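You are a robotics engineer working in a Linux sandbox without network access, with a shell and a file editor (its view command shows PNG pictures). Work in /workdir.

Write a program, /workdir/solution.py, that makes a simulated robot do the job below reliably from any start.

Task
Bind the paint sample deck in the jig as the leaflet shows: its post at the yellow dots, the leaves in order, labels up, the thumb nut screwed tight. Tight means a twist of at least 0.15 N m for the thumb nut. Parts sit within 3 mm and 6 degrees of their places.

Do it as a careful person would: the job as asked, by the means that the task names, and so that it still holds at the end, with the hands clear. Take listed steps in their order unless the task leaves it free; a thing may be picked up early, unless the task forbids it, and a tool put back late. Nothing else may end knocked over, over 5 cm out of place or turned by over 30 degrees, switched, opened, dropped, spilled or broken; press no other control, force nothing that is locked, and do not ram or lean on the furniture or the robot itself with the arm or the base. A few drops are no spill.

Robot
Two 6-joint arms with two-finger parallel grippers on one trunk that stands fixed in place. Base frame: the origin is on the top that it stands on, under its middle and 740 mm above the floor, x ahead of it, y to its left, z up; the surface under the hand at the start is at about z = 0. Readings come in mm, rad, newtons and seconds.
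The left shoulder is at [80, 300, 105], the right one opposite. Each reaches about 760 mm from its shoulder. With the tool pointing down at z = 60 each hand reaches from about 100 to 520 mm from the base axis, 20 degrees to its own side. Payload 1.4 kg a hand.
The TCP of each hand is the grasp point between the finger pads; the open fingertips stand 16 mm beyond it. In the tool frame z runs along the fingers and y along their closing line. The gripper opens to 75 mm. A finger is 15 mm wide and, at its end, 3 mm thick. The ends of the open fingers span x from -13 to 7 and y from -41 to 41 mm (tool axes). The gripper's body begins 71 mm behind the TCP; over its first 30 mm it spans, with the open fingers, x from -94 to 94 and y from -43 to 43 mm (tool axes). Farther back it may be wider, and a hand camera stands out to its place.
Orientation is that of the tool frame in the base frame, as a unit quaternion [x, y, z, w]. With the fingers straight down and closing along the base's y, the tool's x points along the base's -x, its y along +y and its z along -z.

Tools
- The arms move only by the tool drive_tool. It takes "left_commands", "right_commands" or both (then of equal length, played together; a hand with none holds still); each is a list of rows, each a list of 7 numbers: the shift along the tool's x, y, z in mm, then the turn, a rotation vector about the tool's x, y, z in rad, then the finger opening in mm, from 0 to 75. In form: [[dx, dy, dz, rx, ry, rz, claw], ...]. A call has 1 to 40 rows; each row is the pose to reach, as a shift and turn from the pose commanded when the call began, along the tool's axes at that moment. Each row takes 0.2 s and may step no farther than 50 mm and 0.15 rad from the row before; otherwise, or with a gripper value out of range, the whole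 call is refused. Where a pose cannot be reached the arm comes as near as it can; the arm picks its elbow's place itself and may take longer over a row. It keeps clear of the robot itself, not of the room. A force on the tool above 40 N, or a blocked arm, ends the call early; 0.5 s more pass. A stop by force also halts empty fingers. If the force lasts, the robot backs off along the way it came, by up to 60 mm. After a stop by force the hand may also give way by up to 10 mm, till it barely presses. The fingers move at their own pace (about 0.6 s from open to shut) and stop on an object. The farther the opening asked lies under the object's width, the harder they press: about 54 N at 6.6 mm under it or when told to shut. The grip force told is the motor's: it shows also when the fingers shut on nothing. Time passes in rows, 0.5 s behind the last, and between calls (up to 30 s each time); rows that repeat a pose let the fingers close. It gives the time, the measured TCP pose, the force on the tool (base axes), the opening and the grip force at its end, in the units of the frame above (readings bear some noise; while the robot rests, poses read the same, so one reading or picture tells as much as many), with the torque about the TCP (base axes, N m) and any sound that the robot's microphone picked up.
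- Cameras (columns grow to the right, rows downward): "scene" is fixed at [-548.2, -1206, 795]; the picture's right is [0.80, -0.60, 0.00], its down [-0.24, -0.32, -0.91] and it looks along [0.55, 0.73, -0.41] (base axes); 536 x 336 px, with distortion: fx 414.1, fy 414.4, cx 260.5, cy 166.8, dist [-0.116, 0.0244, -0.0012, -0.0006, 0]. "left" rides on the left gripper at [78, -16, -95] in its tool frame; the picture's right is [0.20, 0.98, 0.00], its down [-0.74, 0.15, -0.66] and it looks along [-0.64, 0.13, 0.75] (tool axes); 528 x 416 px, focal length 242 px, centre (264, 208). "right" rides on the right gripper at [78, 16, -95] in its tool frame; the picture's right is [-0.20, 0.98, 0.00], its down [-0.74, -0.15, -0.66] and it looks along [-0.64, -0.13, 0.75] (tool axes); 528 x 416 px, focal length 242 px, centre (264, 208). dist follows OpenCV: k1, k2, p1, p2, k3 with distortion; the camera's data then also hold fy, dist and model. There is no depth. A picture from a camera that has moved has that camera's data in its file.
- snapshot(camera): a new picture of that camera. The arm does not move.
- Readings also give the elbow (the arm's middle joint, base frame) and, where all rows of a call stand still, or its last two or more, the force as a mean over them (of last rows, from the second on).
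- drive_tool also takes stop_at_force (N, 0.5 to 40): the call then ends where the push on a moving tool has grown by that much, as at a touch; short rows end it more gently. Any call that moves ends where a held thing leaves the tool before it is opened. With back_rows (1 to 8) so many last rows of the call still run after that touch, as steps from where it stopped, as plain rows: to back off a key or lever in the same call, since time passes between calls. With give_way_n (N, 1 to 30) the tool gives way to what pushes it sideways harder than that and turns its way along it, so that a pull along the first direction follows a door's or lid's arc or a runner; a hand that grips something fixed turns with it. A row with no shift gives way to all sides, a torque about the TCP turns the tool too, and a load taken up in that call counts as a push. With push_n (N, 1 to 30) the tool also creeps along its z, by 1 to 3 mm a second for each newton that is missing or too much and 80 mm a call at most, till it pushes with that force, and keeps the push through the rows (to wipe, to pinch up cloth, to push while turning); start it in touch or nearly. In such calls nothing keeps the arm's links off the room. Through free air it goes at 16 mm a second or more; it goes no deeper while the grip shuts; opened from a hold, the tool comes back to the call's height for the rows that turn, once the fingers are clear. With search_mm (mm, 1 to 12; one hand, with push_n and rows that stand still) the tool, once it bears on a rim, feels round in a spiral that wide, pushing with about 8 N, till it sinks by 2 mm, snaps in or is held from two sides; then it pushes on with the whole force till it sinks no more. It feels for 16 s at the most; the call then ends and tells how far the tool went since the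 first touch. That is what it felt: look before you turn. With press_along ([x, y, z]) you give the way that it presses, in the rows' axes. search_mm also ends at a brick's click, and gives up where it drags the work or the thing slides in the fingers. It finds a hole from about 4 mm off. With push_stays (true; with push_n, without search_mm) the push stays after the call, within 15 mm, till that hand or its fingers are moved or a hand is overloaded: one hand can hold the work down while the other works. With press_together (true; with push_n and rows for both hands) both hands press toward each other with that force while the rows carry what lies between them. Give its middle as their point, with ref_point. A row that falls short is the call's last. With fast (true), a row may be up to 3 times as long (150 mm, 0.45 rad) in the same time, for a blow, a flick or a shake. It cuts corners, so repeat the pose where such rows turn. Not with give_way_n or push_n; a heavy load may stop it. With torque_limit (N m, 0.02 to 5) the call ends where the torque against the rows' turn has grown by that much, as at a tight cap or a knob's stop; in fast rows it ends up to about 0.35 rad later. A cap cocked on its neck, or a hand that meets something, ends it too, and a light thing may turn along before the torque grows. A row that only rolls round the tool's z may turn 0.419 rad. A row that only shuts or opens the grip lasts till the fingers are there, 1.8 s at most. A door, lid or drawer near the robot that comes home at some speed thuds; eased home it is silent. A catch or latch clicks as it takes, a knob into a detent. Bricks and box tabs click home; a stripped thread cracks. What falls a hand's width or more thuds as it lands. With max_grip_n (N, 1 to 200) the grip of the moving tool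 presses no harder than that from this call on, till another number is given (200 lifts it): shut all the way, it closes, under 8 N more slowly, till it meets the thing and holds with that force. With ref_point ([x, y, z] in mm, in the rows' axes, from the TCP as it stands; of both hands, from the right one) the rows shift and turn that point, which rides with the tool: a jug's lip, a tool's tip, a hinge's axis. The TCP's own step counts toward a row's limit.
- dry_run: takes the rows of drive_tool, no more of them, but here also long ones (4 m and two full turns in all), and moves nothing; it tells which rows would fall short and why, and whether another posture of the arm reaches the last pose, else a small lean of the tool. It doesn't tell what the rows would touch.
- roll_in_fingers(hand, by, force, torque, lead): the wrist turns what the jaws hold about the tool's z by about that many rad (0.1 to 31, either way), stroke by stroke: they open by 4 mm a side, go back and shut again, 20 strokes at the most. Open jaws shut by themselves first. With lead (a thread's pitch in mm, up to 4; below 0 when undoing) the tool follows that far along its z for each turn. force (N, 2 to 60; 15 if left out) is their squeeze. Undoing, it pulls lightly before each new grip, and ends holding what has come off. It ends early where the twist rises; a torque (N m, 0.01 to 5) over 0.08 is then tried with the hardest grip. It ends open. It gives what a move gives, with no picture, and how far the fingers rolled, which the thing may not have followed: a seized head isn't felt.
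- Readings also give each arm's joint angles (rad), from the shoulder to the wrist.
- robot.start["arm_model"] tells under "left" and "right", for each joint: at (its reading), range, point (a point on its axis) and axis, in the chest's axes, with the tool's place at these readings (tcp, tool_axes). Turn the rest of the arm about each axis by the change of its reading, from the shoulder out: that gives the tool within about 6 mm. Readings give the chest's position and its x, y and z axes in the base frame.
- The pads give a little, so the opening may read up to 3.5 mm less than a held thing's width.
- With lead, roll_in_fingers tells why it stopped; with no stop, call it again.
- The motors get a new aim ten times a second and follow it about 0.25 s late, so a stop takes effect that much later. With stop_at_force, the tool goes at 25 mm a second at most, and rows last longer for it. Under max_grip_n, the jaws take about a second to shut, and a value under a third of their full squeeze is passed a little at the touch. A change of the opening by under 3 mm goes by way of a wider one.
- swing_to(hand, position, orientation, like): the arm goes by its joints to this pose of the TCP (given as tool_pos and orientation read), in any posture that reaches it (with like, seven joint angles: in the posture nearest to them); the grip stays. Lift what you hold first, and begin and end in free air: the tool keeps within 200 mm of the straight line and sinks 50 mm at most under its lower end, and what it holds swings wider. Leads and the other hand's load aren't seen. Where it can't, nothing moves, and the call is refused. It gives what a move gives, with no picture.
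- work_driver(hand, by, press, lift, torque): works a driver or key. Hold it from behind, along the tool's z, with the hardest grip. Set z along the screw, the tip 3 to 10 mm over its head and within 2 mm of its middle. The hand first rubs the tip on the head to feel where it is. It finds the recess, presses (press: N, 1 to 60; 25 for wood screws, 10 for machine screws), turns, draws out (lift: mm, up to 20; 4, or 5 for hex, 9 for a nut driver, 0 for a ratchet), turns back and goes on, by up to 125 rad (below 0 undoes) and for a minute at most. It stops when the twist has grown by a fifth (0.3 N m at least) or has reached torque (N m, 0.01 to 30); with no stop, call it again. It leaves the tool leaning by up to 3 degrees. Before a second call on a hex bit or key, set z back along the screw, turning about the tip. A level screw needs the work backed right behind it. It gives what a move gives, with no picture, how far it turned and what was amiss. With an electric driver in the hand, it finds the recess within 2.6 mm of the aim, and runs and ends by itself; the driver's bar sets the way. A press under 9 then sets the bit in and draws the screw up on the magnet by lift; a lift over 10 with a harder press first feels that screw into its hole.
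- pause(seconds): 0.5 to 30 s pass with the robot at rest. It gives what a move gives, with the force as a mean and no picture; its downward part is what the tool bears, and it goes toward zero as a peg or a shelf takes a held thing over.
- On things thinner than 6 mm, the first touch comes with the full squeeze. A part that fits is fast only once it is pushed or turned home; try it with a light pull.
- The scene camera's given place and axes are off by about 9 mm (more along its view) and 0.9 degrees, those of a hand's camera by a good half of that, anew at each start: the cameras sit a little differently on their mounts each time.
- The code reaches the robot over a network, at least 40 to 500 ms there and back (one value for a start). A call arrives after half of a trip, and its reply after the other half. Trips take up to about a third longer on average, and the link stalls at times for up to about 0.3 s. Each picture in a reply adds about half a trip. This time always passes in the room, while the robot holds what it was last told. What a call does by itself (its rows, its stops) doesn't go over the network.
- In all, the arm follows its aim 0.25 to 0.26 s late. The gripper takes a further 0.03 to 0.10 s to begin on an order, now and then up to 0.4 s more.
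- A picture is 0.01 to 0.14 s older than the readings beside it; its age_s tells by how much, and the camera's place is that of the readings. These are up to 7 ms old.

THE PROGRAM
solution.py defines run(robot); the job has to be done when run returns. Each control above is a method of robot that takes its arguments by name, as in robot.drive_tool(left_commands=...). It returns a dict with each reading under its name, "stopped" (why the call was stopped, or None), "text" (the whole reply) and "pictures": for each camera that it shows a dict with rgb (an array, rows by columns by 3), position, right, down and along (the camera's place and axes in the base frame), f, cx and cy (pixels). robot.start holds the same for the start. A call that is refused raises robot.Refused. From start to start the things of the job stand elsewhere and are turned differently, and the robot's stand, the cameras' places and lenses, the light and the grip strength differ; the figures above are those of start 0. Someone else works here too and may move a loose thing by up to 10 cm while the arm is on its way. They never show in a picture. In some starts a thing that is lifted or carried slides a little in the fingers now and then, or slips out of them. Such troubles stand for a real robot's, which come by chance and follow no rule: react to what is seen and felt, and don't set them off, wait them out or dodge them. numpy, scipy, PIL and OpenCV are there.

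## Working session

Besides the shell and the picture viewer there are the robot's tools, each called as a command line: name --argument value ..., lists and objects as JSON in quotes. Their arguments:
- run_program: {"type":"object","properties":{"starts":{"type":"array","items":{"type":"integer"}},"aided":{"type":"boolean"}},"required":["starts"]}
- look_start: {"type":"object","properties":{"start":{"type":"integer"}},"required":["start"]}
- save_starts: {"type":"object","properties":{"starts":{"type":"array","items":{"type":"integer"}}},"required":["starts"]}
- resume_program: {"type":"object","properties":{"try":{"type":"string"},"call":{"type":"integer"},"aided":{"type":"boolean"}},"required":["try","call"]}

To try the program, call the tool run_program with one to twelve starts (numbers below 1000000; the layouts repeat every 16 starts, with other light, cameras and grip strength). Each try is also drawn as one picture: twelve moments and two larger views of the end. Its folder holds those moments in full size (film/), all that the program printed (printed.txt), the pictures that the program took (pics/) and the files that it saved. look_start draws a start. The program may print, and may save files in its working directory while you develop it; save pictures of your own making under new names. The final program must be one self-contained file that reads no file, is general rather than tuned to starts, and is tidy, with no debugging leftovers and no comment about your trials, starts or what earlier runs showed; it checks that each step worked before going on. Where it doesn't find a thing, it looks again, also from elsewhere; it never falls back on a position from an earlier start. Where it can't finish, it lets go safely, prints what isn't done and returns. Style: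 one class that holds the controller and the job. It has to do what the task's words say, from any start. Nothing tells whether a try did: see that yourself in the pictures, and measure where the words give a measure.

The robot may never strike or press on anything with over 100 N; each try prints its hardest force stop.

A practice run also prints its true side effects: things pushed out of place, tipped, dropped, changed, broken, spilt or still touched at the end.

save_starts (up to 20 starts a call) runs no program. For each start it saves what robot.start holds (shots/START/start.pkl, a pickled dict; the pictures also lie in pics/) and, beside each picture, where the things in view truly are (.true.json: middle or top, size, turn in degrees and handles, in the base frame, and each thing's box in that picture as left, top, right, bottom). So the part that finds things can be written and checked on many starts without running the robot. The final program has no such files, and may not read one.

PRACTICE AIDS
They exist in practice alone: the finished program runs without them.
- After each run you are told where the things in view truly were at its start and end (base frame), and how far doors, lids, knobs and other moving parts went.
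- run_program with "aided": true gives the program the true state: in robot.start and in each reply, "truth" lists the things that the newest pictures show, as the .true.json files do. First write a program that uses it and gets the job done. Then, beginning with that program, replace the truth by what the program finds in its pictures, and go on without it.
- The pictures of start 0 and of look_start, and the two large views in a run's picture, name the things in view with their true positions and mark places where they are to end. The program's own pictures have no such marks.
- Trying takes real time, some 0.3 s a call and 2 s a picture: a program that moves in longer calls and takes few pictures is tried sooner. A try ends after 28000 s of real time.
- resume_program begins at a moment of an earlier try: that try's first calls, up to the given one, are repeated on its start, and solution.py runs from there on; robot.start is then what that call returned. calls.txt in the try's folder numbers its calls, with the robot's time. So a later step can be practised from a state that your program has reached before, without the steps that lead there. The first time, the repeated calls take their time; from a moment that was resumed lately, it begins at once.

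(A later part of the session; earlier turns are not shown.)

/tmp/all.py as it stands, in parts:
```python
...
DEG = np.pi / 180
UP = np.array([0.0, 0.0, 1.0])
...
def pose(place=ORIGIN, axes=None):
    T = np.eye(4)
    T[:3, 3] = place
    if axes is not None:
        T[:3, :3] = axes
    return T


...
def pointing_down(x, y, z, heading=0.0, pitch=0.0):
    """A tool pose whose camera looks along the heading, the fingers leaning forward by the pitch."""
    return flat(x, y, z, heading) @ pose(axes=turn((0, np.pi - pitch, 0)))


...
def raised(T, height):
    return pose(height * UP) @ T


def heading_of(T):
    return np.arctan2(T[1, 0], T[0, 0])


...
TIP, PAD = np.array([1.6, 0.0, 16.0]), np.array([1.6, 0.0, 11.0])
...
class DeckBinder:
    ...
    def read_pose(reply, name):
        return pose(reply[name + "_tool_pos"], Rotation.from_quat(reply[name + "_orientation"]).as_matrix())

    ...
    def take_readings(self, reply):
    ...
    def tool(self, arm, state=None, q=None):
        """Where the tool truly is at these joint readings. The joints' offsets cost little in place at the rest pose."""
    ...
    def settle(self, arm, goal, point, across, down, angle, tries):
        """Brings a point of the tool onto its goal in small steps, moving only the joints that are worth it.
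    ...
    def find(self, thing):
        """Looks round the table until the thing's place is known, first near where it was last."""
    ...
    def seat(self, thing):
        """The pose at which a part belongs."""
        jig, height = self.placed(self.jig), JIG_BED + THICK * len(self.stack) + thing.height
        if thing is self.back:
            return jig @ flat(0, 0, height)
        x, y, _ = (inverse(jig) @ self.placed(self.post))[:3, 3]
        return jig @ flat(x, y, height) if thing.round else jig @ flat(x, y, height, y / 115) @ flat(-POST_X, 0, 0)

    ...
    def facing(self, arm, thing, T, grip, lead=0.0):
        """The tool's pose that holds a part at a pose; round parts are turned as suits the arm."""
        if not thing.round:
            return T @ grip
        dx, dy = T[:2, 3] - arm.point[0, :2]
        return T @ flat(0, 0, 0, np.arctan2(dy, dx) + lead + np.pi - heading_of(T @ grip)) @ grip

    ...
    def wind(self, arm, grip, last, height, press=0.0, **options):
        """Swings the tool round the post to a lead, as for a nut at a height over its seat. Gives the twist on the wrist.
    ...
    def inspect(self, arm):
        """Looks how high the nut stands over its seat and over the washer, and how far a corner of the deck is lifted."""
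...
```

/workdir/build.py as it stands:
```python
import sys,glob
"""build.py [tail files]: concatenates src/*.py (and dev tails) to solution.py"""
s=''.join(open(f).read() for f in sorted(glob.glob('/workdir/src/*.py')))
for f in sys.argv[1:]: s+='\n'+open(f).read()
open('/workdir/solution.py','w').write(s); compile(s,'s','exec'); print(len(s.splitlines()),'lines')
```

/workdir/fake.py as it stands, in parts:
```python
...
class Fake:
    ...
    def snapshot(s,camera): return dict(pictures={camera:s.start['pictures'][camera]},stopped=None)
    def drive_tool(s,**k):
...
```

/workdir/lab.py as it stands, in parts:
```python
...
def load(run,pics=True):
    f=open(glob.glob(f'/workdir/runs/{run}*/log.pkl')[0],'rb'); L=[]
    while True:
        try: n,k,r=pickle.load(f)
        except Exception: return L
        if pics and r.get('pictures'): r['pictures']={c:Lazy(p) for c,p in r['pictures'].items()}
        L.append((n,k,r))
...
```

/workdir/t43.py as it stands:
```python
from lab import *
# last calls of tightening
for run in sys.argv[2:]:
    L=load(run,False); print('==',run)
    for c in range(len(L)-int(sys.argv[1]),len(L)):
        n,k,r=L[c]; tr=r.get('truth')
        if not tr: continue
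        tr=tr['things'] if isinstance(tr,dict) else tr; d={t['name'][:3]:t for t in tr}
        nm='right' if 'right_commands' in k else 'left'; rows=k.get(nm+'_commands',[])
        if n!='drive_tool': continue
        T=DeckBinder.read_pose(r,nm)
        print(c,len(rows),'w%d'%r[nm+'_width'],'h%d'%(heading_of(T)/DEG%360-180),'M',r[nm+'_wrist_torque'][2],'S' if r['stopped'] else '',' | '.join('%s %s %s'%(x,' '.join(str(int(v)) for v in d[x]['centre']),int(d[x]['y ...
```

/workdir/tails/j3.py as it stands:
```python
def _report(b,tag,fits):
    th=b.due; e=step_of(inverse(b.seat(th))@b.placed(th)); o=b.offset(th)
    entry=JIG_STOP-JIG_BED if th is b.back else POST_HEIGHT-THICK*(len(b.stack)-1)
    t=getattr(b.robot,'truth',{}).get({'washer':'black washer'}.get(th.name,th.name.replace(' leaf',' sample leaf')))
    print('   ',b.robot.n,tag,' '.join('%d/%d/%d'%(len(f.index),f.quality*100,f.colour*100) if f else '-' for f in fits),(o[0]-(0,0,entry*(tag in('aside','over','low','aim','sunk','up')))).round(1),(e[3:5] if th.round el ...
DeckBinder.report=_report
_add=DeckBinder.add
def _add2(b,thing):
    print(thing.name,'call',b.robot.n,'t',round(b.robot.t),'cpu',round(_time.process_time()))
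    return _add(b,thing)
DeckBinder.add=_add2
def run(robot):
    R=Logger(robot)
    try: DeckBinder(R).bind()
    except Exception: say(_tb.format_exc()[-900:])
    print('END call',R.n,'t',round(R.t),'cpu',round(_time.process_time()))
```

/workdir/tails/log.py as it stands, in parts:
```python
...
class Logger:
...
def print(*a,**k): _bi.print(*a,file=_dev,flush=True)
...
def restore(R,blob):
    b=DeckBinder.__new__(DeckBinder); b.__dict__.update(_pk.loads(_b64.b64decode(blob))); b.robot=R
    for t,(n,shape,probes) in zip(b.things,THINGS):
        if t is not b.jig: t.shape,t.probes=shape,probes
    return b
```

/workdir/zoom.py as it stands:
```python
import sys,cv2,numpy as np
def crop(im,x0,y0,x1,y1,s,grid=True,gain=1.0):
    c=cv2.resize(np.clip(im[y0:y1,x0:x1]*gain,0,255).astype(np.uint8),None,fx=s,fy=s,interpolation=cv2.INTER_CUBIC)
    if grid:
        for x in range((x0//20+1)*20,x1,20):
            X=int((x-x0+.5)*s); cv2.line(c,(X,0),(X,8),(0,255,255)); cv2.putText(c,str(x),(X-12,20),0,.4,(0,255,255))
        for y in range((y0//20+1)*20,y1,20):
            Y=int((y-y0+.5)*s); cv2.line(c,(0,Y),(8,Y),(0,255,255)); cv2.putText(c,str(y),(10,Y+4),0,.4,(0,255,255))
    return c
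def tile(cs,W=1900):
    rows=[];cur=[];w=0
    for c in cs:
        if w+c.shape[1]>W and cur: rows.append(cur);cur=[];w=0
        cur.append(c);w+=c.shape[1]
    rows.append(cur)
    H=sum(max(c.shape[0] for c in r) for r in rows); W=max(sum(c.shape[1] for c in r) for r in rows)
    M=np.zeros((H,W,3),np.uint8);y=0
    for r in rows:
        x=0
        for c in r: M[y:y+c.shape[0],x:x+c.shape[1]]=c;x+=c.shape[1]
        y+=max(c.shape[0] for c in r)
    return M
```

```bash
cd /workdir && timeout 200 python3 t43.py 22 032_start378 032_start368 032_start369 032_start371 032_start375 032_start377
```

```text
== 032_start378
416 17 w24 h-69 M 0.09  bac 330 50 46 -90 | pur 330 50 32 -90 | fro 330 50 53 -90 | thu 388 50 64 77 [46, 150, 3]
417 10 w24 h-147 M 0.11  bac 331 50 45 -91 | pur 330 50 31 -91 | fro 330 49 52 -90 | thu 388 49 63 -1 [46, 150, 3]
418 3 w41 h-148 M 0.04  bac 331 50 45 -91 | pur 330 50 31 -91 | fro 330 49 52 -90 | thu 388 49 63 -1 [46, 150, 3]
419 17 w41 h-15 M -0.07  bac 331 50 45 -91 | pur 330 50 31 -91 | fro 330 49 52 -90 | thu 388 49 63 -1 [46, 150, 3]
420 11 w41 h71 M -0.05  bac 331 50 45 -91 | pur 330 50 31 -91 | fro 330 49 52 -90 | thu 388 49 63 -1 [46, 150, 3]
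422 2 w41 h71 M 0.0  bac 331 50 45 -91 | pur 330 50 31 -91 | fro 330 49 52 -90 | thu 388 49 63 -1 [46, 150, 3]
423 3 w23 h71 M -0.03  bac 330 51 45 -90 | pur 330 50 31 -90 | fro 329 50 52 -90 | thu 387 51 63 5 [46, 150, 3]
424 2 w23 h62 M 0.06  bac 330 51 45 -90 | pur 330 51 31 -90 | fro 329 50 52 -90 | thu 387 51 63 -4 [46, 150, 3]
425 17 w23 h-68 M 0.09  bac 331 50 46 -91 | pur 330 50 31 -91 | fro 330 50 52 -90 | thu 388 49 63 -135 [46, 150, 3]
426 10 w23 h-145 M 0.3  bac 331 50 47 -91 | pur 330 50 33 -91 | fro 330 50 54 -89 | thu 388 50 64 150 [46, 150, 3]
427 3 w41 h-147 M 0.06  bac 331 51 46 -90 | pur 330 51 32 -90 | fro 330 51 53 -88 | thu 388 52 64 152 [46, 150, 3]
428 18 w41 h-15 M -0.06  bac 330 51 46 -90 | pur 330 51 32 -90 | fro 330 51 53 -88 | thu 387 52 64 166 [46, 150, 3]
429 11 w41 h71 M -0.03  bac 330 52 47 -90 | pur 330 50 33 -90 | fro 329 52 53 -88 | thu 387 53 64 172 [46, 150, 3]
431 2 w41 h71 M 0.01  bac 330 52 47 -90 | pur 330 50 33 -90 | fro 329 52 53 -88 | thu 387 53 64 177 [46, 150, 3]
432 3 w23 h71 M -0.04  bac 330 52 48 -90 | pur 329 50 34 -90 | fro 329 52 55 -88 | thu 387 53 65 -179 [46, 150, 3]
433 2 w23 h64 M 0.33  bac 330 51 48 -91 | pur 329 50 34 -90 | fro 329 51 55 -88 | thu 387 51 64 178 [46, 150, 3]
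434 3 w41 h62 M 0.08  bac 330 52 48 -90 | pur 329 50 34 -90 | fro 329 51 55 -88 | thu 387 53 64 178 [46, 150, 3]
435 6 w41 h62 M 0.03  bac 330 52 48 -90 | pur 329 50 34 -90 | fro 329 52 55 -88 | thu 387 53 65 178 [46, 150, 3]
437 13 w41 h0 M 0.06  bac 330 52 48 -90 | pur 329 50 34 -90 | fro 329 52 55 -87 | thu 387 54 65 179 [46, 150, 3]
== 032_start368
821 11 w23 h-11 M -0.04  bac 257 223 115 58 | pur 250 224 102 59 | fro 262 225 120 63 | thu 224 253 155 -35 [46, 150, 3]
823 5 w74 h11 M 0.01  bac 257 223 115 58 | pur 250 225 102 59 | fro 262 225 120 63 | thu 224 253 155 -35 [46, 150, 3]
825 14 w74 h101 M -0.01  bac 257 223 115 58 | pur 250 225 103 59 | fro 262 225 120 63 | thu 225 253 155 -35 [46, 150, 3]
827 14 w74 h12 M 0.04  bac 257 223 115 58 | pur 251 225 103 59 | fro 263 225 120 63 | thu 225 253 155 -35 [46, 150, 3]
829 9 w74 h11 M -0.05  bac 257 223 115 58 | pur 251 225 103 59 | fro 263 225 120 63 | thu 225 253 155 -35 [46, 150, 3]
831 15 w23 h83 M -0.05  bac 230 326 98 153 | pur 231 318 86 154 | fro 227 331 102 158 | thu 197 294 137 56 [46, 150, 3]
833 11 w23 h18 M 0.08  bac 285 386 103 90 | pur 278 384 92 91 | fro 289 391 108 94 | thu 245 396 146 -5 [46, 150, 3]
835 15 w74 h-83 M 0.03  bac 285 386 104 90 | pur 278 384 92 91 | fro 289 391 108 94 | thu 245 397 146 -5 [46, 150, 3]
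837 15 w23 h-61 M 0.14  bac 248 102 40 99 | pur 246 108 27 100 | fro 249 103 47 104 | thu 195 85 60 12 [46, 150, 3]
838 8 w24 h-62 M 0.2  bac 248 100 34 104 | pur 248 103 20 105 | fro 247 103 41 109 | thu 192 84 47 16 [46, 150, 3]
839 3 w40 h-62 M 0.07  bac 245 103 34 103 | pur 247 104 20 104 | fro 243 107 40 108 | thu 187 89 40 15 [46, 150, 3]
840 6 w40 h-62 M 0.04  bac 245 103 34 103 | pur 247 104 20 104 | fro 243 107 40 108 | thu 187 89 40 15 [46, 150, 3]
841 11 w40 h-1 M 0.02  bac 245 103 34 103 | pur 247 104 20 104 | fro 243 107 40 108 | thu 187 89 40 15 [46, 150, 3]
== 032_start369
1375 10 w23 h-147 M 0.07  bac 330 50 46 -91 | pur 331 50 32 -91 | fro 330 50 53 -90 | thu 387 49 63 11 [46, 150, 3]
1376 3 w41 h-148 M 0.03  bac 330 50 45 -91 | pur 331 50 31 -90 | fro 330 50 52 -90 | thu 387 50 63 11 [46, 150, 3]
1377 18 w41 h-15 M -0.07  bac 330 50 45 -91 | pur 331 50 31 -90 | fro 330 50 52 -90 | thu 387 50 63 11 [46, 150, 3]
1378 11 w41 h70 M -0.06  bac 330 50 45 -91 | pur 331 50 31 -90 | fro 330 50 52 -90 | thu 387 50 63 11 [46, 150, 3]
1380 2 w41 h71 M -0.04  bac 330 50 45 -91 | pur 331 50 31 -90 | fro 330 50 52 -90 | thu 387 50 63 11 [46, 150, 3]
1381 3 w23 h71 M -0.04  bac 330 50 46 -90 | pur 330 51 32 -90 | fro 329 51 52 -90 | thu 387 50 63 7 [46, 150, 3]
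1382 2 w23 h61 M 0.07  bac 330 50 46 -90 | pur 330 50 32 -90 | fro 329 51 52 -90 | thu 387 50 63 -3 [46, 150, 3]
1383 17 w23 h-67 M -0.06 S bac 330 50 46 -90 | pur 330 50 32 -90 | fro 330 50 52 -89 | thu 387 50 63 -131 [46, 150, 3]
1386 3 w41 h-67 M 0.02  bac 330 50 45 -90 | pur 331 50 31 -90 | fro 330 50 52 -90 | thu 387 49 63 -132 [46, 150, 3]
1387 17 w41 h62 M -0.03  bac 330 50 45 -90 | pur 331 50 31 -90 | fro 330 50 52 -90 | thu 387 49 63 -132 [46, 150, 3]
1388 1 w41 h71 M -0.08  bac 330 50 45 -90 | pur 331 50 31 -90 | fro 330 50 52 -90 | thu 387 49 63 -132 [46, 150, 3]
1390 2 w41 h71 M -0.01  bac 330 50 45 -90 | pur 331 50 31 -90 | fro 330 50 52 -90 | thu 387 49 63 -132 [46, 150, 3]
1391 3 w23 h71 M 0.01  bac 329 50 46 -90 | pur 330 50 31 -90 | fro 329 50 52 -89 | thu 386 50 63 -131 [46, 150, 3]
1392 2 w23 h63 M 0.36  bac 329 50 45 -91 | pur 330 50 31 -91 | fro 329 50 52 -90 | thu 386 49 63 -136 [46, 150, 3]
1393 3 w41 h61 M 0.05  bac 330 50 45 -91 | pur 330 50 31 -91 | fro 329 50 52 -90 | thu 387 49 63 -136 [46, 150, 3]
1394 6 w41 h61 M -0.01  bac 330 50 45 -91 | pur 330 50 31 -91 | fro 329 50 52 -90 | thu 387 49 63 -136 [46, 150, 3]
1396 13 w41 h-1 M 0.04  bac 330 50 45 -91 | pur 330 50 31 -91 | fro 329 50 52 -90 | thu 387 49 63 -136 [46, 150, 3]
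== 032_start371
507 18 w41 h-15 M -0.06  bac 331 50 46 -90 | pur 330 50 31 -90 | fro 330 50 52 -90 | thu 388 50 63 98 [46, 150, 3]
508 11 w41 h71 M -0.06  bac 331 50 46 -90 | pur 330 50 31 -90 | fro 330 50 52 -90 | thu 388 50 63 98 [46, 150, 3]
510 2 w41 h71 M -0.01  bac 331 50 46 -90 | pur 330 50 31 -90 | fro 330 50 52 -90 | thu 388 50 63 98 [46, 150, 3]
511 3 w23 h71 M -0.02  bac 330 50 46 -90 | pur 329 50 32 -90 | fro 329 50 52 -90 | thu 387 50 63 96 [46, 150, 3]
512 2 w23 h61 M 0.09  bac 330 50 46 -91 | pur 329 50 32 -90 | fro 329 50 53 -90 | thu 387 49 64 86 [46, 150, 3]
513 17 w23 h-67 M 0.38  bac 330 50 46 -91 | pur 330 50 32 -91 | fro 330 50 53 -90 | thu 387 49 63 -43 [46, 150, 3]
514 10 w23 h-101 M -0.1 S bac 330 50 46 -90 | pur 330 50 32 -90 | fro 329 50 52 -89 | thu 387 50 63 -77 [46, 150, 3]
517 3 w41 h-101 M 0.0  bac 330 50 45 -90 | pur 330 50 31 -90 | fro 329 50 52 -89 | thu 387 50 63 -77 [46, 150, 3]
518 17 w41 h31 M -0.06  bac 330 50 45 -90 | pur 330 50 31 -90 | fro 329 50 52 -89 | thu 387 50 63 -77 [46, 150, 3]
519 5 w41 h71 M -0.06  bac 330 50 45 -90 | pur 330 50 31 -90 | fro 329 50 52 -89 | thu 387 50 63 -77 [46, 150, 3]
521 2 w41 h71 M -0.01  bac 330 50 45 -90 | pur 330 50 31 -90 | fro 329 50 52 -89 | thu 387 50 63 -77 [46, 150, 3]
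522 2 w41 h71 M -0.04  bac 330 50 45 -90 | pur 330 50 31 -90 | fro 329 50 52 -89 | thu 387 50 63 -77 [46, 150, 3]
523 3 w24 h71 M -0.04  bac 330 50 45 -90 | pur 330 50 31 -90 | fro 329 50 52 -89 | thu 387 50 63 -77 [46, 150, 3]
524 2 w24 h65 M 0.68  bac 330 50 46 -91 | pur 330 50 32 -91 | fro 329 50 53 -90 | thu 387 49 63 -81 [46, 150, 3]
525 3 w41 h61 M 0.04  bac 330 50 45 -91 | pur 330 50 31 -90 | fro 329 50 52 -90 | thu 387 49 63 -81 [46, 150, 3]
526 6 w41 h61 M 0.02  bac 330 50 45 -91 | pur 330 50 31 -90 | fro 329 50 52 -90 | thu 387 49 63 -81 [46, 150, 3]
528 13 w41 h0 M 0.04  bac 330 50 45 -91 | pur 330 50 31 -90 | fro 329 50 52 -90 | thu 387 49 63 -81 [46, 150, 3]
== 032_start375
498 10 w24 h-150 M 0.11  bac 281 50 46 -91 | pur 281 50 32 -90 | fro 280 49 53 -90 | thu 338 49 63 167 [46, 150, 3]
499 3 w40 h-150 M 0.03  bac 281 50 45 -91 | pur 281 50 31 -90 | fro 280 50 52 -90 | thu 338 49 63 167 [46, 150, 3]
500 18 w40 h-18 M -0.06  bac 281 50 45 -91 | pur 281 50 31 -90 | fro 280 50 52 -90 | thu 338 49 63 167 [46, 150, 3]
501 11 w40 h67 M -0.04  bac 281 50 45 -91 | pur 281 50 31 -90 | fro 280 50 52 -90 | thu 338 49 63 167 [46, 150, 3]
503 2 w40 h67 M 0.0  bac 281 50 45 -91 | pur 281 50 31 -90 | fro 280 50 52 -90 | thu 338 49 63 167 [46, 150, 3]
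504 3 w24 h67 M -0.03  bac 280 50 45 -90 | pur 280 50 31 -90 | fro 280 50 52 -90 | thu 337 50 63 167 [46, 150, 3]
505 2 w24 h58 M 0.08  bac 280 50 46 -91 | pur 280 50 32 -90 | fro 280 50 52 -90 | thu 337 49 63 158 [46, 150, 3]
506 17 w23 h-14 M -0.08 S bac 280 50 46 -90 | pur 280 50 31 -90 | fro 280 50 52 -89 | thu 337 50 63 99 [46, 150, 3]
509 3 w41 h-14 M 0.02  bac 280 50 45 -90 | pur 280 50 31 -90 | fro 280 50 52 -89 | thu 337 50 63 99 [46, 150, 3]
510 11 w41 h67 M -0.07  bac 280 50 45 -90 | pur 280 50 31 -90 | fro 280 50 52 -89 | thu 337 50 63 99 [46, 150, 3]
512 2 w41 h67 M -0.03  bac 280 50 45 -90 | pur 280 50 31 -90 | fro 280 50 52 -89 | thu 337 50 63 99 [46, 150, 3]
513 2 w41 h67 M -0.02  bac 280 50 45 -90 | pur 280 50 31 -90 | fro 280 50 52 -89 | thu 337 50 63 99 [46, 150, 3]
514 3 w24 h67 M -0.08  bac 280 50 45 -90 | pur 280 50 31 -90 | fro 280 50 52 -89 | thu 337 50 63 99 [46, 150, 3]
515 2 w24 h61 M 0.49  bac 280 50 46 -91 | pur 280 50 32 -90 | fro 280 50 53 -90 | thu 337 49 63 92 [46, 150, 3]
516 3 w41 h58 M 0.08  bac 280 50 45 -91 | pur 280 50 31 -90 | fro 280 50 52 -90 | thu 337 49 63 92 [46, 150, 3]
517 6 w41 h58 M 0.04  bac 280 50 45 -91 | pur 280 50 31 -90 | fro 280 50 52 -90 | thu 337 49 63 92 [46, 150, 3]
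519 13 w41 h0 M 0.02  bac 280 50 45 -91 | pur 280 50 31 -90 | fro 280 50 52 -90 | thu 337 49 63 92 [46, 150, 3]
== 032_start377
455 17 w40 h-14 M -0.01  bac 331 50 45 -90 | pur 330 50 31 -91 | fro 330 50 52 -90 | thu 388 50 63 -117 [46, 150, 3]
456 11 w40 h72 M -0.01  bac 331 50 45 -90 | pur 330 50 31 -91 | fro 330 50 52 -90 | thu 388 50 63 -117 [46, 150, 3]
458 2 w40 h72 M -0.04  bac 331 50 45 -90 | pur 330 50 31 -91 | fro 330 50 52 -90 | thu 388 50 63 -117 [46, 150, 3]
459 2 w40 h72 M -0.04  bac 331 50 45 -90 | pur 330 50 31 -91 | fro 330 50 52 -90 | thu 388 50 63 -117 [46, 150, 3]
460 2 w40 h72 M -0.08  bac 331 50 45 -90 | pur 330 50 31 -91 | fro 330 50 52 -90 | thu 388 50 63 -117 [46, 150, 3]
461 3 w24 h72 M 0.01  bac 330 50 45 -90 | pur 330 50 31 -90 | fro 329 51 52 -90 | thu 387 50 63 -117 [46, 150, 3]
462 2 w24 h63 M 0.08  bac 329 50 46 -91 | pur 329 50 32 -91 | fro 329 50 52 -90 | thu 387 50 63 -127 [46, 150, 3]
463 17 w24 h-3 M -0.2 S bac 330 50 47 -90 | pur 330 50 33 -90 | fro 329 50 54 -90 | thu 387 50 63 166 [46, 150, 3]
466 3 w41 h-3 M 0.02  bac 330 50 45 -90 | pur 330 50 31 -90 | fro 329 50 52 -90 | thu 387 50 63 166 [46, 150, 3]
467 10 w41 h71 M -0.09  bac 330 50 45 -90 | pur 330 50 31 -90 | fro 329 50 52 -90 | thu 387 50 63 166 [46, 150, 3]
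469 2 w41 h72 M -0.03  bac 330 50 45 -90 | pur 330 50 31 -90 | fro 329 50 52 -90 | thu 387 50 63 166 [46, 150, 3]
470 2 w41 h72 M -0.01  bac 330 50 45 -90 | pur 330 50 31 -90 | fro 329 50 52 -90 | thu 387 50 63 166 [46, 150, 3]
471 3 w24 h72 M 0.04  bac 330 50 45 -90 | pur 329 50 31 -90 | fro 329 50 52 -90 | thu 387 50 63 166 [46, 150, 3]
472 2 w24 h65 M 0.56  bac 330 50 46 -91 | pur 329 50 32 -91 | fro 329 50 53 -90 | thu 387 49 63 160 [46, 150, 3]
473 3 w40 h62 M 0.07  bac 330 50 45 -90 | pur 330 50 31 -91 | fro 329 50 52 -90 | thu 387 50 63 160 [46, 150, 3]
474 6 w40 h62 M 0.0  bac 330 50 45 -90 | pur 330 50 31 -91 | fro 329 50 52 -90 | thu 387 50 63 160 [46, 150, 3]
476 13 w40 h0 M 0.05  bac 330 50 45 -90 | pur 330 50 31 -91 | fro 329 50 52 -90 | thu 387 50 63 160 [46, 150, 3]
```

```bash
cd /workdir && cat > t48.py <<'E'
from lab import *
# t48.py run a b : yaw/tilt of all plates per call
L=load(sys.argv[1],False); a,b=int(sys.argv[2]),int(sys.argv[3]); a%=len(L); b=min(b%100000,len(L)-1)
last=None
for c in range(a,b+1):
    n,k,r=L[c]; tr=r.get('truth')
    if not tr or n!='drive_tool': continue
    tr=tr['things'] if isinstance(tr,dict) else tr; d={t['name'][:4]:t for t in tr if 't-shirt' not in t['name']}
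    nm='right' if 'right_commands' in k else 'left'; rows=k.get(nm+'_commands',[]); T=DeckBinder.read_pose(r,nm)
    f=lambda x:'%d %d %d y%d t%d'%(*d[x]['centre'],d[x]['yaw'],d[x]['tilt']) if x in d else '-'
    print(c,'%.1f'%r['time_s'],'w%d'%r[nm+'_width'],'h%d'%(heading_of(T)/DEG%360-180),'M%.2f'%r[nm+'_wrist_torque'][2],'S' if r['stopped'] else '','F',np.round(r[nm+'_wrist_force']).astype(int),'|',f('back'),'|',''.join(str(int(d[x]['yaw']+95)) if x in d and -95<=d[x]['yaw']<=-86 else '?' for x in ('back','purp','blue','teal','gree','yell','oran','red ','fron')),'|',f('blac'),'|',f('thum'))
E
timeout 100 python3 t48.py 032_start378 412 437; timeout 100 python3 t48.py 034_start378 0 40; grep -n "tighten\|twist\|Trouble" runs/032_start368/dev.txt | tail -30
```

```text
412 581.4 w40 h71 M-0.03  F [-2  1  0] | 330 50 46 y-91 t0 | 444444455 | 387 49 55 y154 t0 | 387 49 64 y-142 t0
413 582.4 w40 h71 M-0.04  F [ 3 -2  1] | 330 50 46 y-91 t0 | 444444455 | 387 49 55 y154 t0 | 387 49 64 y-142 t0
414 583.8 w24 h71 M-0.01  F [-1 -1  0] | 329 50 46 y-90 t0 | 555555555 | 386 50 55 y154 t0 | 386 50 64 y-142 t0
415 584.7 w24 h62 M0.12  F [-4  2  0] | 329 50 46 y-90 t0 | 555555555 | 386 50 55 y154 t0 | 386 50 64 y-151 t0
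416 588.8 w24 h-69 M0.09  F [ 5 -4  5] | 330 50 46 y-90 t1 | 555555555 | 387 50 55 y154 t1 | 388 50 64 y77 t1
417 591.4 w24 h-147 M0.11  F [ 2 -3  3] | 331 50 45 y-91 t0 | 444444455 | 387 49 55 y154 t0 | 388 49 63 y-1 t0
418 592.8 w41 h-148 M0.04  F [ 3 -2  2] | 331 50 45 y-91 t0 | 444444455 | 387 49 55 y154 t0 | 388 49 63 y-1 t0
419 596.8 w41 h-15 M-0.07  F [ 3 -3  1] | 331 50 45 y-91 t0 | 444444455 | 387 49 55 y154 t0 | 388 49 63 y-1 t0
420 599.6 w41 h71 M-0.05  F [ 6 -3  1] | 331 50 45 y-91 t0 | 444444455 | 387 49 55 y154 t0 | 388 49 63 y-1 t0
422 600.9 w41 h71 M0.00  F [ 3 -3  0] | 331 50 45 y-91 t0 | 444444455 | 387 49 55 y154 t0 | 388 49 63 y-1 t0
423 602.2 w23 h71 M-0.03  F [-2  0  0] | 330 51 45 y-90 t0 | 555555555 | 386 50 55 y155 t0 | 387 51 63 y5 t0
424 603.2 w23 h62 M0.06  F [-3  1  0] | 330 51 45 y-90 t0 | 555555555 | 386 50 55 y154 t0 | 387 51 63 y-4 t0
425 608.0 w23 h-68 M0.09  F [ 4 -3  0] | 331 50 46 y-91 t0 | 445444455 | 387 49 55 y154 t1 | 388 49 63 y-135 t0
426 613.0 w23 h-145 M0.30  F [ 4 -3  3] | 331 50 47 y-91 t2 | 444444466 | 387 49 56 y153 t1 | 388 50 64 y150 t2
427 614.4 w41 h-147 M0.06  F [ 2 -2  1] | 331 51 46 y-90 t2 | 555555577 | 387 50 56 y154 t2 | 388 52 64 y152 t2
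428 618.6 w41 h-15 M-0.06  F [ 6 -5  2] | 330 51 46 y-90 t3 | 555555577 | 387 49 56 y154 t3 | 387 52 64 y166 t3
429 621.4 w41 h71 M-0.03  F [ 7 -4  2] | 330 52 47 y-90 t4 | 555555577 | 387 49 56 y154 t4 | 387 53 64 y172 t4
431 622.6 w41 h71 M0.01  F [ 2 -3  0] | 330 52 47 y-90 t4 | 555555577 | 387 49 56 y154 t3 | 387 53 64 y177 t4
432 624.0 w23 h71 M-0.04  F [ 0 -2  0] | 330 52 48 y-90 t5 | 555555577 | 386 50 57 y154 t5 | 387 53 65 y-179 t5
433 625.0 w23 h64 M0.33  F [-7  4  0] | 330 51 48 y-91 t4 | 455445477 | 387 50 57 y156 t4 | 387 51 64 y178 t4
434 626.3 w41 h62 M0.08  F [-4  2  0] | 330 52 48 y-90 t4 | 555555577 | 387 51 57 y157 t4 | 387 53 64 y178 t4
435 628.1 w41 h62 M0.03  F [-2  2 -3] | 330 52 48 y-90 t5 | 555555577 | 387 51 57 y157 t5 | 387 53 65 y178 t5
437 631.7 w41 h0 M0.06  F [ 4 -1  1] | 330 52 48 y-90 t8 | 555555588 | 386 52 58 y157 t8 | 387 54 65 y179 t8
1 601.6 w41 h71 M-0.06  F [-4  2 -3] | 331 50 45 y-91 t0 | 444444455 | 387 49 55 y154 t0 | 388 49 63 y-1 t0
3 604.0 w41 h71 M-0.07  F [0 0 2] | 331 50 45 y-91 t0 | 444444455 | 387 49 55 y154 t0 | 388 49 63 y-1 t0
5 607.6 w41 h-15 M0.02  F [-8  7 -4] | 331 50 45 y-91 t0 | 444444455 | 387 49 55 y154 t0 | 388 49 63 y-1 t0
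7 609.5 w24 h-15 M0.06  F [-5  4 -1] | 331 50 45 y-91 t0 | 455444455 | 387 49 55 y154 t0 | 388 49 63 y-1 t0
8 610.4 w24 h-25 M0.10  F [1 0 2] | 331 50 45 y-91 t0 | 455444455 | 387 49 55 y154 t0 | 388 49 63 y-11 t0
9 613.2 w23 h-105 M0.11  F [ 6 -5  5] | 331 50 46 y-91 t0 | 444444455 | 387 49 55 y154 t0 | 388 49 63 y-89 t0
10 614.6 w40 h-105 M0.06  F [ 2 -2  2] | 331 50 45 y-91 t0 | 444444455 | 387 49 55 y154 t0 | 388 49 63 y-88 t0
11 617.8 w40 h-16 M-0.08  F [0 1 0] | 331 50 45 y-91 t0 | 444444455 | 387 50 55 y154 t0 | 388 49 63 y-88 t0
13 619.2 w40 h-15 M-0.05  F [-1  0 -1] | 331 50 45 y-91 t0 | 444444455 | 387 50 55 y154 t0 | 388 49 63 y-88 t0
14 620.1 w40 h-15 M0.02  F [-1  0  0] | 331 50 45 y-91 t0 | 444444455 | 387 50 55 y154 t0 | 388 49 63 y-88 t0
15 621.1 w40 h-15 M-0.05  F [ 0 -1  0] | 331 50 45 y-91 t0 | 444444455 | 387 50 55 y154 t0 | 388 49 63 y-88 t0
16 622.5 w23 h-15 M-0.02  F [-1  1  2] | 331 50 45 y-91 t0 | 444444455 | 387 50 55 y154 t0 | 388 49 63 y-87 t0
17 623.6 w23 h-25 M0.12  F [-3  3  1] | 331 50 46 y-91 t0 | 444444465 | 387 50 55 y154 t0 | 388 50 63 y-93 t0
18 628.4 w23 h-103 M0.22  F [ 3 -3  2] | 331 50 46 y-91 t1 | 444444466 | 387 50 56 y153 t1 | 388 50 63 y-169 t1
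19 629.8 w41 h-105 M0.06  F [ 3 -1  1] | 331 51 46 y-90 t2 | 555555566 | 387 50 56 y153 t2 | 388 51 63 y-168 t2
20 633.0 w41 h-16 M-0.03  F [ 6 -4  3] | 331 51 46 y-90 t3 | 555555577 | 387 50 56 y153 t2 | 388 52 64 y-159 t2
22 634.4 w41 h-16 M-0.08  F [-1  1 -2] | 330 51 46 y-90 t3 | 555555577 | 387 50 56 y153 t3 | 387 52 64 y-157 t3
23 635.3 w41 h-15 M-0.07  F [ 2 -3 -1] | 330 51 46 y-90 t3 | 555555577 | 387 50 56 y153 t3 | 387 52 64 y-155 t3
24 636.3 w41 h-15 M-0.06  F [ 2 -1 -1] | 330 51 47 y-90 t3 | 555555577 | 387 50 56 y153 t3 | 387 53 64 y-151 t3
25 637.6 w24 h-15 M-0.02  F [ 4 -2  1] | 330 51 47 y-91 t2 | 444444466 | 386 48 56 y152 t2 | 387 51 64 y-150 t2
26 638.6 w24 h-23 M0.23  F [0 1 0] | 330 51 48 y-91 t3 | 444444466 | 387 48 56 y152 t3 | 388 51 64 y-157 t3
27 642.9 w23 h-87 M-0.03 S F [-5  5  0] | 330 51 47 y-90 t4 | 555555566 | 387 50 56 y163 t3 | 387 52 64 y162 t3
30 645.8 w41 h-87 M0.05  F [-1  1 -1] | 330 52 47 y-90 t6 | 555555577 | 388 52 57 y162 t6 | 387 53 65 y164 t5
31 648.4 w41 h-16 M-0.09  F [ 8 -6  3] | 329 52 48 y-90 t7 | 555555577 | 387 52 57 y162 t7 | 386 54 65 y169 t7
33 649.8 w41 h-16 M-0.05  F [-2  1 -1] | 329 52 48 y-90 t9 | 555555577 | 387 52 58 y162 t8 | 386 54 65 y171 t8
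34 650.7 w41 h-16 M-0.04  F [-2  3 -2] | 329 52 48 y-90 t9 | 555555577 | 387 52 58 y162 t9 | 386 54 66 y172 t9
35 652.1 w25 h-15 M-0.02  F [-1  2  1] | 329 51 49 y-91 t8 | 444444477 | 387 50 58 y161 t8 | 387 52 66 y172 t8
36 653.0 w25 h-23 M0.34  F [-5  5  1] | 330 51 49 y-91 t8 | 444444466 | 387 50 59 y161 t8 | 387 52 67 y168 t8
37 654.4 w41 h-25 M0.09  F [-3  2  0] | 330 52 48 y-90 t9 | 555555588 | 387 52 58 y162 t9 | 387 55 66 y169 t9
38 657.8 w41 h71 M-0.06  F [ 5 -3  2] | 329 52 48 y-90 t9 | 555555578 | 387 52 59 y162 t10 | 386 55 66 y169 t10
40 660.2 w41 h71 M-0.03  F [-7  4 -3] | 329 52 47 y-90 t7 | 555555568 | 387 52 58 y162 t7 | 386 54 66 y169 t7
137:      width 24.2 twist 0.0 idle [0.03]
139:      width 24.2 twist -0.02 idle [0.09]
141:      width 24.6 twist -0.02 idle [0.04]
143:      width 24.6 twist -0.04 idle [0.06]
145:      width 24.6 twist -0.03 idle [0.03]
147:      width 24.6 twist 0.01 idle [0.04]
150:      width 23.0 twist 0.06 idle [0.06]
153:Trouble: the thumb nut isn't on the post.
159:Trouble: the jig isn't where it was.
161:Trouble: the jig isn't to be seen.
163:Trouble: the jig isn't to be seen.
166:Trouble: the jig isn't where it was.
168:Trouble: the jig isn't to be seen.
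170:Trouble: the jig isn't to be seen.
172:Trouble: the jig isn't to be seen.
174:Trouble: the jig isn't to be seen.
178:Trouble: the thumb nut slipped out of the fingers.
180:Trouble: the jig isn't to be seen.
186:Trouble: the thumb nut slipped out of the fingers.
192:Trouble: the jig isn't where it was.
194:Trouble: the jig isn't to be seen.
197:Trouble: the jig isn't where it was.
200:Trouble: the jig isn't where it was.
203:Trouble: the jig isn't where it was.
206:Trouble: the jig isn't where it was.
208:Trouble: the jig isn't to be seen.
210:Trouble: the jig isn't to be seen.
212:Trouble: the jig isn't to be seen.
215:Trouble: the jig isn't where it was.
217:Trouble: the jig isn't to be seen.
```

```bash
cd /workdir && cat > tails/m2.py <<'E'
def _state(R):
    d={k[:4]:t for k,t in R.truth.items() if 't-shirt' not in k}
    f=lambda x:'%d %d %d y%d t%d'%(*d[x]['centre'],d[x]['yaw'],d[x]['tilt']) if x in d else '-'
    return ' | '.join([f('back'),''.join(str(int(d[x]['yaw']+95)) if -95<=d[x]['yaw']<=-86 else '?' for x in ('back','purp','blue','teal','gree','yell','oran','red ','fron')),f('blac'),f('thum')])
def run(robot):
    R=Logger(robot); b=restore(R,BLOB); b.front=b.parts[-3]; b.readings=robot.start; arm=b.arms[0]; b.report=lambda *a:None
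    grip=pointing_down(0,0,-10,0,0)@pose(-TIP*UP)
    def look(tag): b.take_readings(R.drive_tool(left_commands=[[0.]*6+[arm.aim]]*2)); R.snapshot(camera='left'); print(tag,'t%.1f'%R.t,'h%d'%(heading_of(b.tool(arm))/DEG%360-180),_state(R))
    b.wind(arm,grip,40*DEG,0.5); b.inspect(arm)
    b.settle(arm,b.facing(arm,b.nut,raised(b.seat(b.nut),0.5),grip,40*DEG),TIP*UP,1.2,2.0,2*DEG,3); look('ready')
    for i in range(2):
        r=R.roll_in_fingers(hand='left',by=6.0,force=15,torque=0.25,lead=1.0); b.take_readings(r)
        print(r['stopped'],'|',r['text'][r['text'].find('chest axes'):][:500]); arm.aim=arm.width
        look('rolled')
        for j in range(2): R.pause(seconds=5); look('wait')
E
python3 build.py tails/log.py tails/j3.py tails/blob.py tails/m2.py
```

```text
1596 lines
```

resume_program --try "032_start378" --call 420 --aided true

```text
start 378: the program ran to its end; ended at 691 s after 25 calls; force stops 0; side effects: swatch washer is still touched; swatch nut is still touched; picture: runs/035_start378/film.png
truly, at the start (base frame, mm): binding jig middle [330.0, 50.0, 31.0], turned -90.0 degrees; back cover middle [453.0, -213.0, 38.0], turned 180.0 degrees; purple sample leaf middle [339.0, 311.0, 20.0], turned -96.0 degrees; blue sample leaf middle [385.0, -213.0, 20.0], turned 180.0 degrees; teal sample leaf middle [353.0, 446.0, 20.0], turned -96.0 degrees; green sample leaf middle [325.0, 175.0, 20.0], turned -96.0 degrees; yellow sample leaf middle [521.0, -213.0, 20.0], turned 180.0 degrees; orange sample leaf middle [346.0, 378.0, 20.0], turned -96.0 degrees; red sample leaf middle [332.0, 243.0, 20.0], turned -96.0 degrees; front cover middle [317.0, -213.0, 20.0], turned 180.0 degrees; thumb nut middle [220.0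, -308.0, 8.0], turned -68.0 degrees; leaf board middle [339.0, 311.0, 9.0], turned -96.0 degrees; cover board middle [385.0, -213.0, 12.0], turned 180.0 degrees; blue printed t-shirt middle [415.0, -437.0, 37.0], its own corners (two of the hem, then the upper outer ends) [[335.0, -445.0, 6.0], [408.0, -429.0, 5.0], [461.0, -537.0, 5.0], [359.0, -367.0, 5.0]], the middle of its top edge [507.0, -461.0, 6.0], 20% lying open; shirt tub middle [420.0, -450.0, 45.0], turned -90.0 degrees; sample deck leaflet middle [570.0, 129.0, 133.0], turned -94.0 degrees
truly, at the end (base frame, mm): binding jig middle [330.0, 50.0, 31.0], turned -90.0 degrees; back cover middle [330.0, 51.0, 46.0], turned -90.0 degrees; purple sample leaf middle [330.0, 51.0, 32.0], turned -90.0 degrees; blue sample leaf middle [330.0, 51.0, 35.0], turned -90.0 degrees; teal sample leaf middle [330.0, 50.0, 38.0], turned -90.0 degrees; green sample leaf middle [330.0, 50.0, 41.0], turned -90.0 degrees; yellow sample leaf middle [330.0, 50.0, 44.0], turned -90.0 degrees; orange sample leaf middle [330.0, 50.0, 47.0], turned -90.0 degrees; red sample leaf middle [330.0, 51.0, 50.0], turned -89.0 degrees; front cover middle [330.0, 51.0, 53.0], turned -89.0 degrees; black washer middle [387.0, 50.0, 56.0], turned 154.0 degrees; thumb nut middle [387.0, 51.0, 63.0], turned -97.0 degrees; sample deck leaflet middle [570.0, 129.0, 133.0], turned -94.0 degrees; cover board middle [384.0, -213.0, 12.0], turned 180.0 degrees; blue printed t-shirt middle [415.0, -437.0, 37.0], its own corners (two of the hem, then the upper outer ends) [[335.0, -445.0, 6.0], [408.0, -429.0, 5.0], [461.0, -537.0, 5.0], [359.0, -367.0, 5.0]], the middle of its top edge [507.0, -461.0, 6.0], 20% lying open; shirt tub middle [420.0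, -450.0, 45.0], turned -90.0 degrees
```

```bash
cd /workdir && cat runs/035*/dev.txt; timeout 60 python3 - <<'E'
from lab import *
L=load('035_start378',False)
for c,(n,k,r) in enumerate(L):
    if n=='roll_in_fingers': print(c,k); print({a:b for a,b in r.items() if a not in('truth','text','pictures') and not a.startswith('right')}); print(r['text'][-500:]); print()
E
```

```text
ready t606.3 h2 331 50 45 y-91 t0 | 444444455 | 387 49 55 y154 t0 | 388 49 63 y-1 t0
  #8 STOP roll_in_fingers the arm has no room for the strokes
the arm has no room for the strokes | chest axes: [[1.0, 0.0, 0.0], [0.0, 1.0, 0.0], [0.0, 0.0, 1.0]]
fingers rolled: 2.496
strokes: 5
stopped: the arm has no room for the strokes
rolled t638.5 h-161 330 50 46 y-91 t1 | 455444466 | 387 49 55 y153 t1 | 387 50 63 y-98 t1
wait t645.1 h-161 330 51 46 y-90 t2 | 555555566 | 387 50 56 y154 t2 | 387 51 64 y-97 t2
wait t651.7 h-161 330 51 46 y-90 t2 | 555555576 | 387 50 56 y154 t2 | 387 52 64 y-97 t2
  #17 STOP roll_in_fingers the arm has no room for the strokes
the arm has no room for the strokes | chest axes: [[1.0, 0.0, 0.0], [0.0, 1.0, 0.0], [0.0, 0.0, 1.0]]
fingers rolled: 0.052
strokes: 3
stopped: the arm has no room for the strokes
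rolled t678.2 h-162 330 51 46 y-90 t1 | 555555566 | 387 50 56 y154 t1 | 387 51 64 y-97 t1
wait t684.8 h-162 330 51 46 y-90 t1 | 555555566 | 387 50 56 y154 t1 | 387 51 64 y-97 t1
wait t691.4 h-162 330 51 46 y-90 t1 | 555555566 | 387 50 56 y154 t1 | 387 51 63 y-97 t1
8 {'hand': 'left', 'by': 6.0, 'force': 15, 'torque': 0.25, 'lead': 1.0}
{'stopped': 'the arm has no room for the strokes', 'time_s': 637.0, 'left_tool_pos': [384.6, 39.8, 75.1], 'left_orientation': [0.988, 0.154, 0.019, -0.003], 'left_wrist_force': [1.7, -2.0, -0.1], 'left_wrist_torque': [-0.04, -0.07, -0.03], 'left_width': 24.1, 'left_gripper_force': 11.5, 'left_joint angles': [0.784, 0.464, 0.0, 1.456, 1.204, 1.604, -2.051], 'left_elbow': [158.0, 202.0, 341.1], 'chest position': [-0.1, 0.0, 105.0], 'chest axes': [[1.0, 0.0, 0.0], [0.0, 1.0, 0.0], [0.0, 0.0, 1.0]], 'fingers rolled': 2.496, 'strokes': 5}
2.0, 341.1]
right_tool_pos: [249.0, -301.3, 129.4]
right_orientation: [-0.021, 1.0, 0.002, 0.004]
right_wrist_force: [0.5, 0.1, 0.3]
right_wrist_torque: [-0.01, -0.06, -0.02]
right_width: 41.4
right_gripper_force: 0.1
right_joint angles: [-0.002, -0.157, 0.0, 1.951, 1.339, 1.566, -0.044]
right_elbow: [38.8, -299.9, 365.9]
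chest position: [-0.1, 0.0, 105.0]
chest axes: [[1.0, 0.0, 0.0], [0.0, 1.0, 0.0], [0.0, 0.0, 1.0]]
fingers rolled: 2.496
strokes: 5
stopped: the arm has no room for the strokes

17 {'hand': 'left', 'by': 6.0, 'force': 15, 'torque': 0.25, 'lead': 1.0}
{'stopped': 'the arm has no room for the strokes', 'time_s': 676.7, 'left_tool_pos': [383.7, 39.2, 75.7], 'left_orientation': [0.988, 0.15, 0.024, -0.009], 'left_wrist_force': [2.2, -2.6, 1.4], 'left_wrist_torque': [-0.04, 0.03, -0.01], 'left_width': 23.9, 'left_gripper_force': 13.9, 'left_joint angles': [0.792, 0.464, 0.0, 1.456, 1.206, 1.62, -2.049], 'left_elbow': [157.1, 201.0, 341.1], 'chest position': [-0.1, 0.0, 105.0], 'chest axes': [[1.0, 0.0, 0.0], [0.0, 1.0, 0.0], [0.0, 0.0, 1.0]], 'fingers rolled': 0.052, 'strokes': 3}
201.0, 341.1]
right_tool_pos: [248.8, -301.3, 129.5]
right_orientation: [-0.021, 1.0, 0.003, 0.004]
right_wrist_force: [0.5, -0.9, 0.0]
right_wrist_torque: [-0.03, -0.06, 0.0]
right_width: 41.4
right_gripper_force: 0.2
right_joint angles: [-0.002, -0.157, 0.0, 1.951, 1.34, 1.566, -0.044]
right_elbow: [38.8, -299.9, 365.9]
chest position: [-0.1, 0.0, 105.0]
chest axes: [[1.0, 0.0, 0.0], [0.0, 1.0, 0.0], [0.0, 0.0, 1.0]]
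fingers rolled: 0.052
strokes: 3
stopped: the arm has no room for the strokes
```

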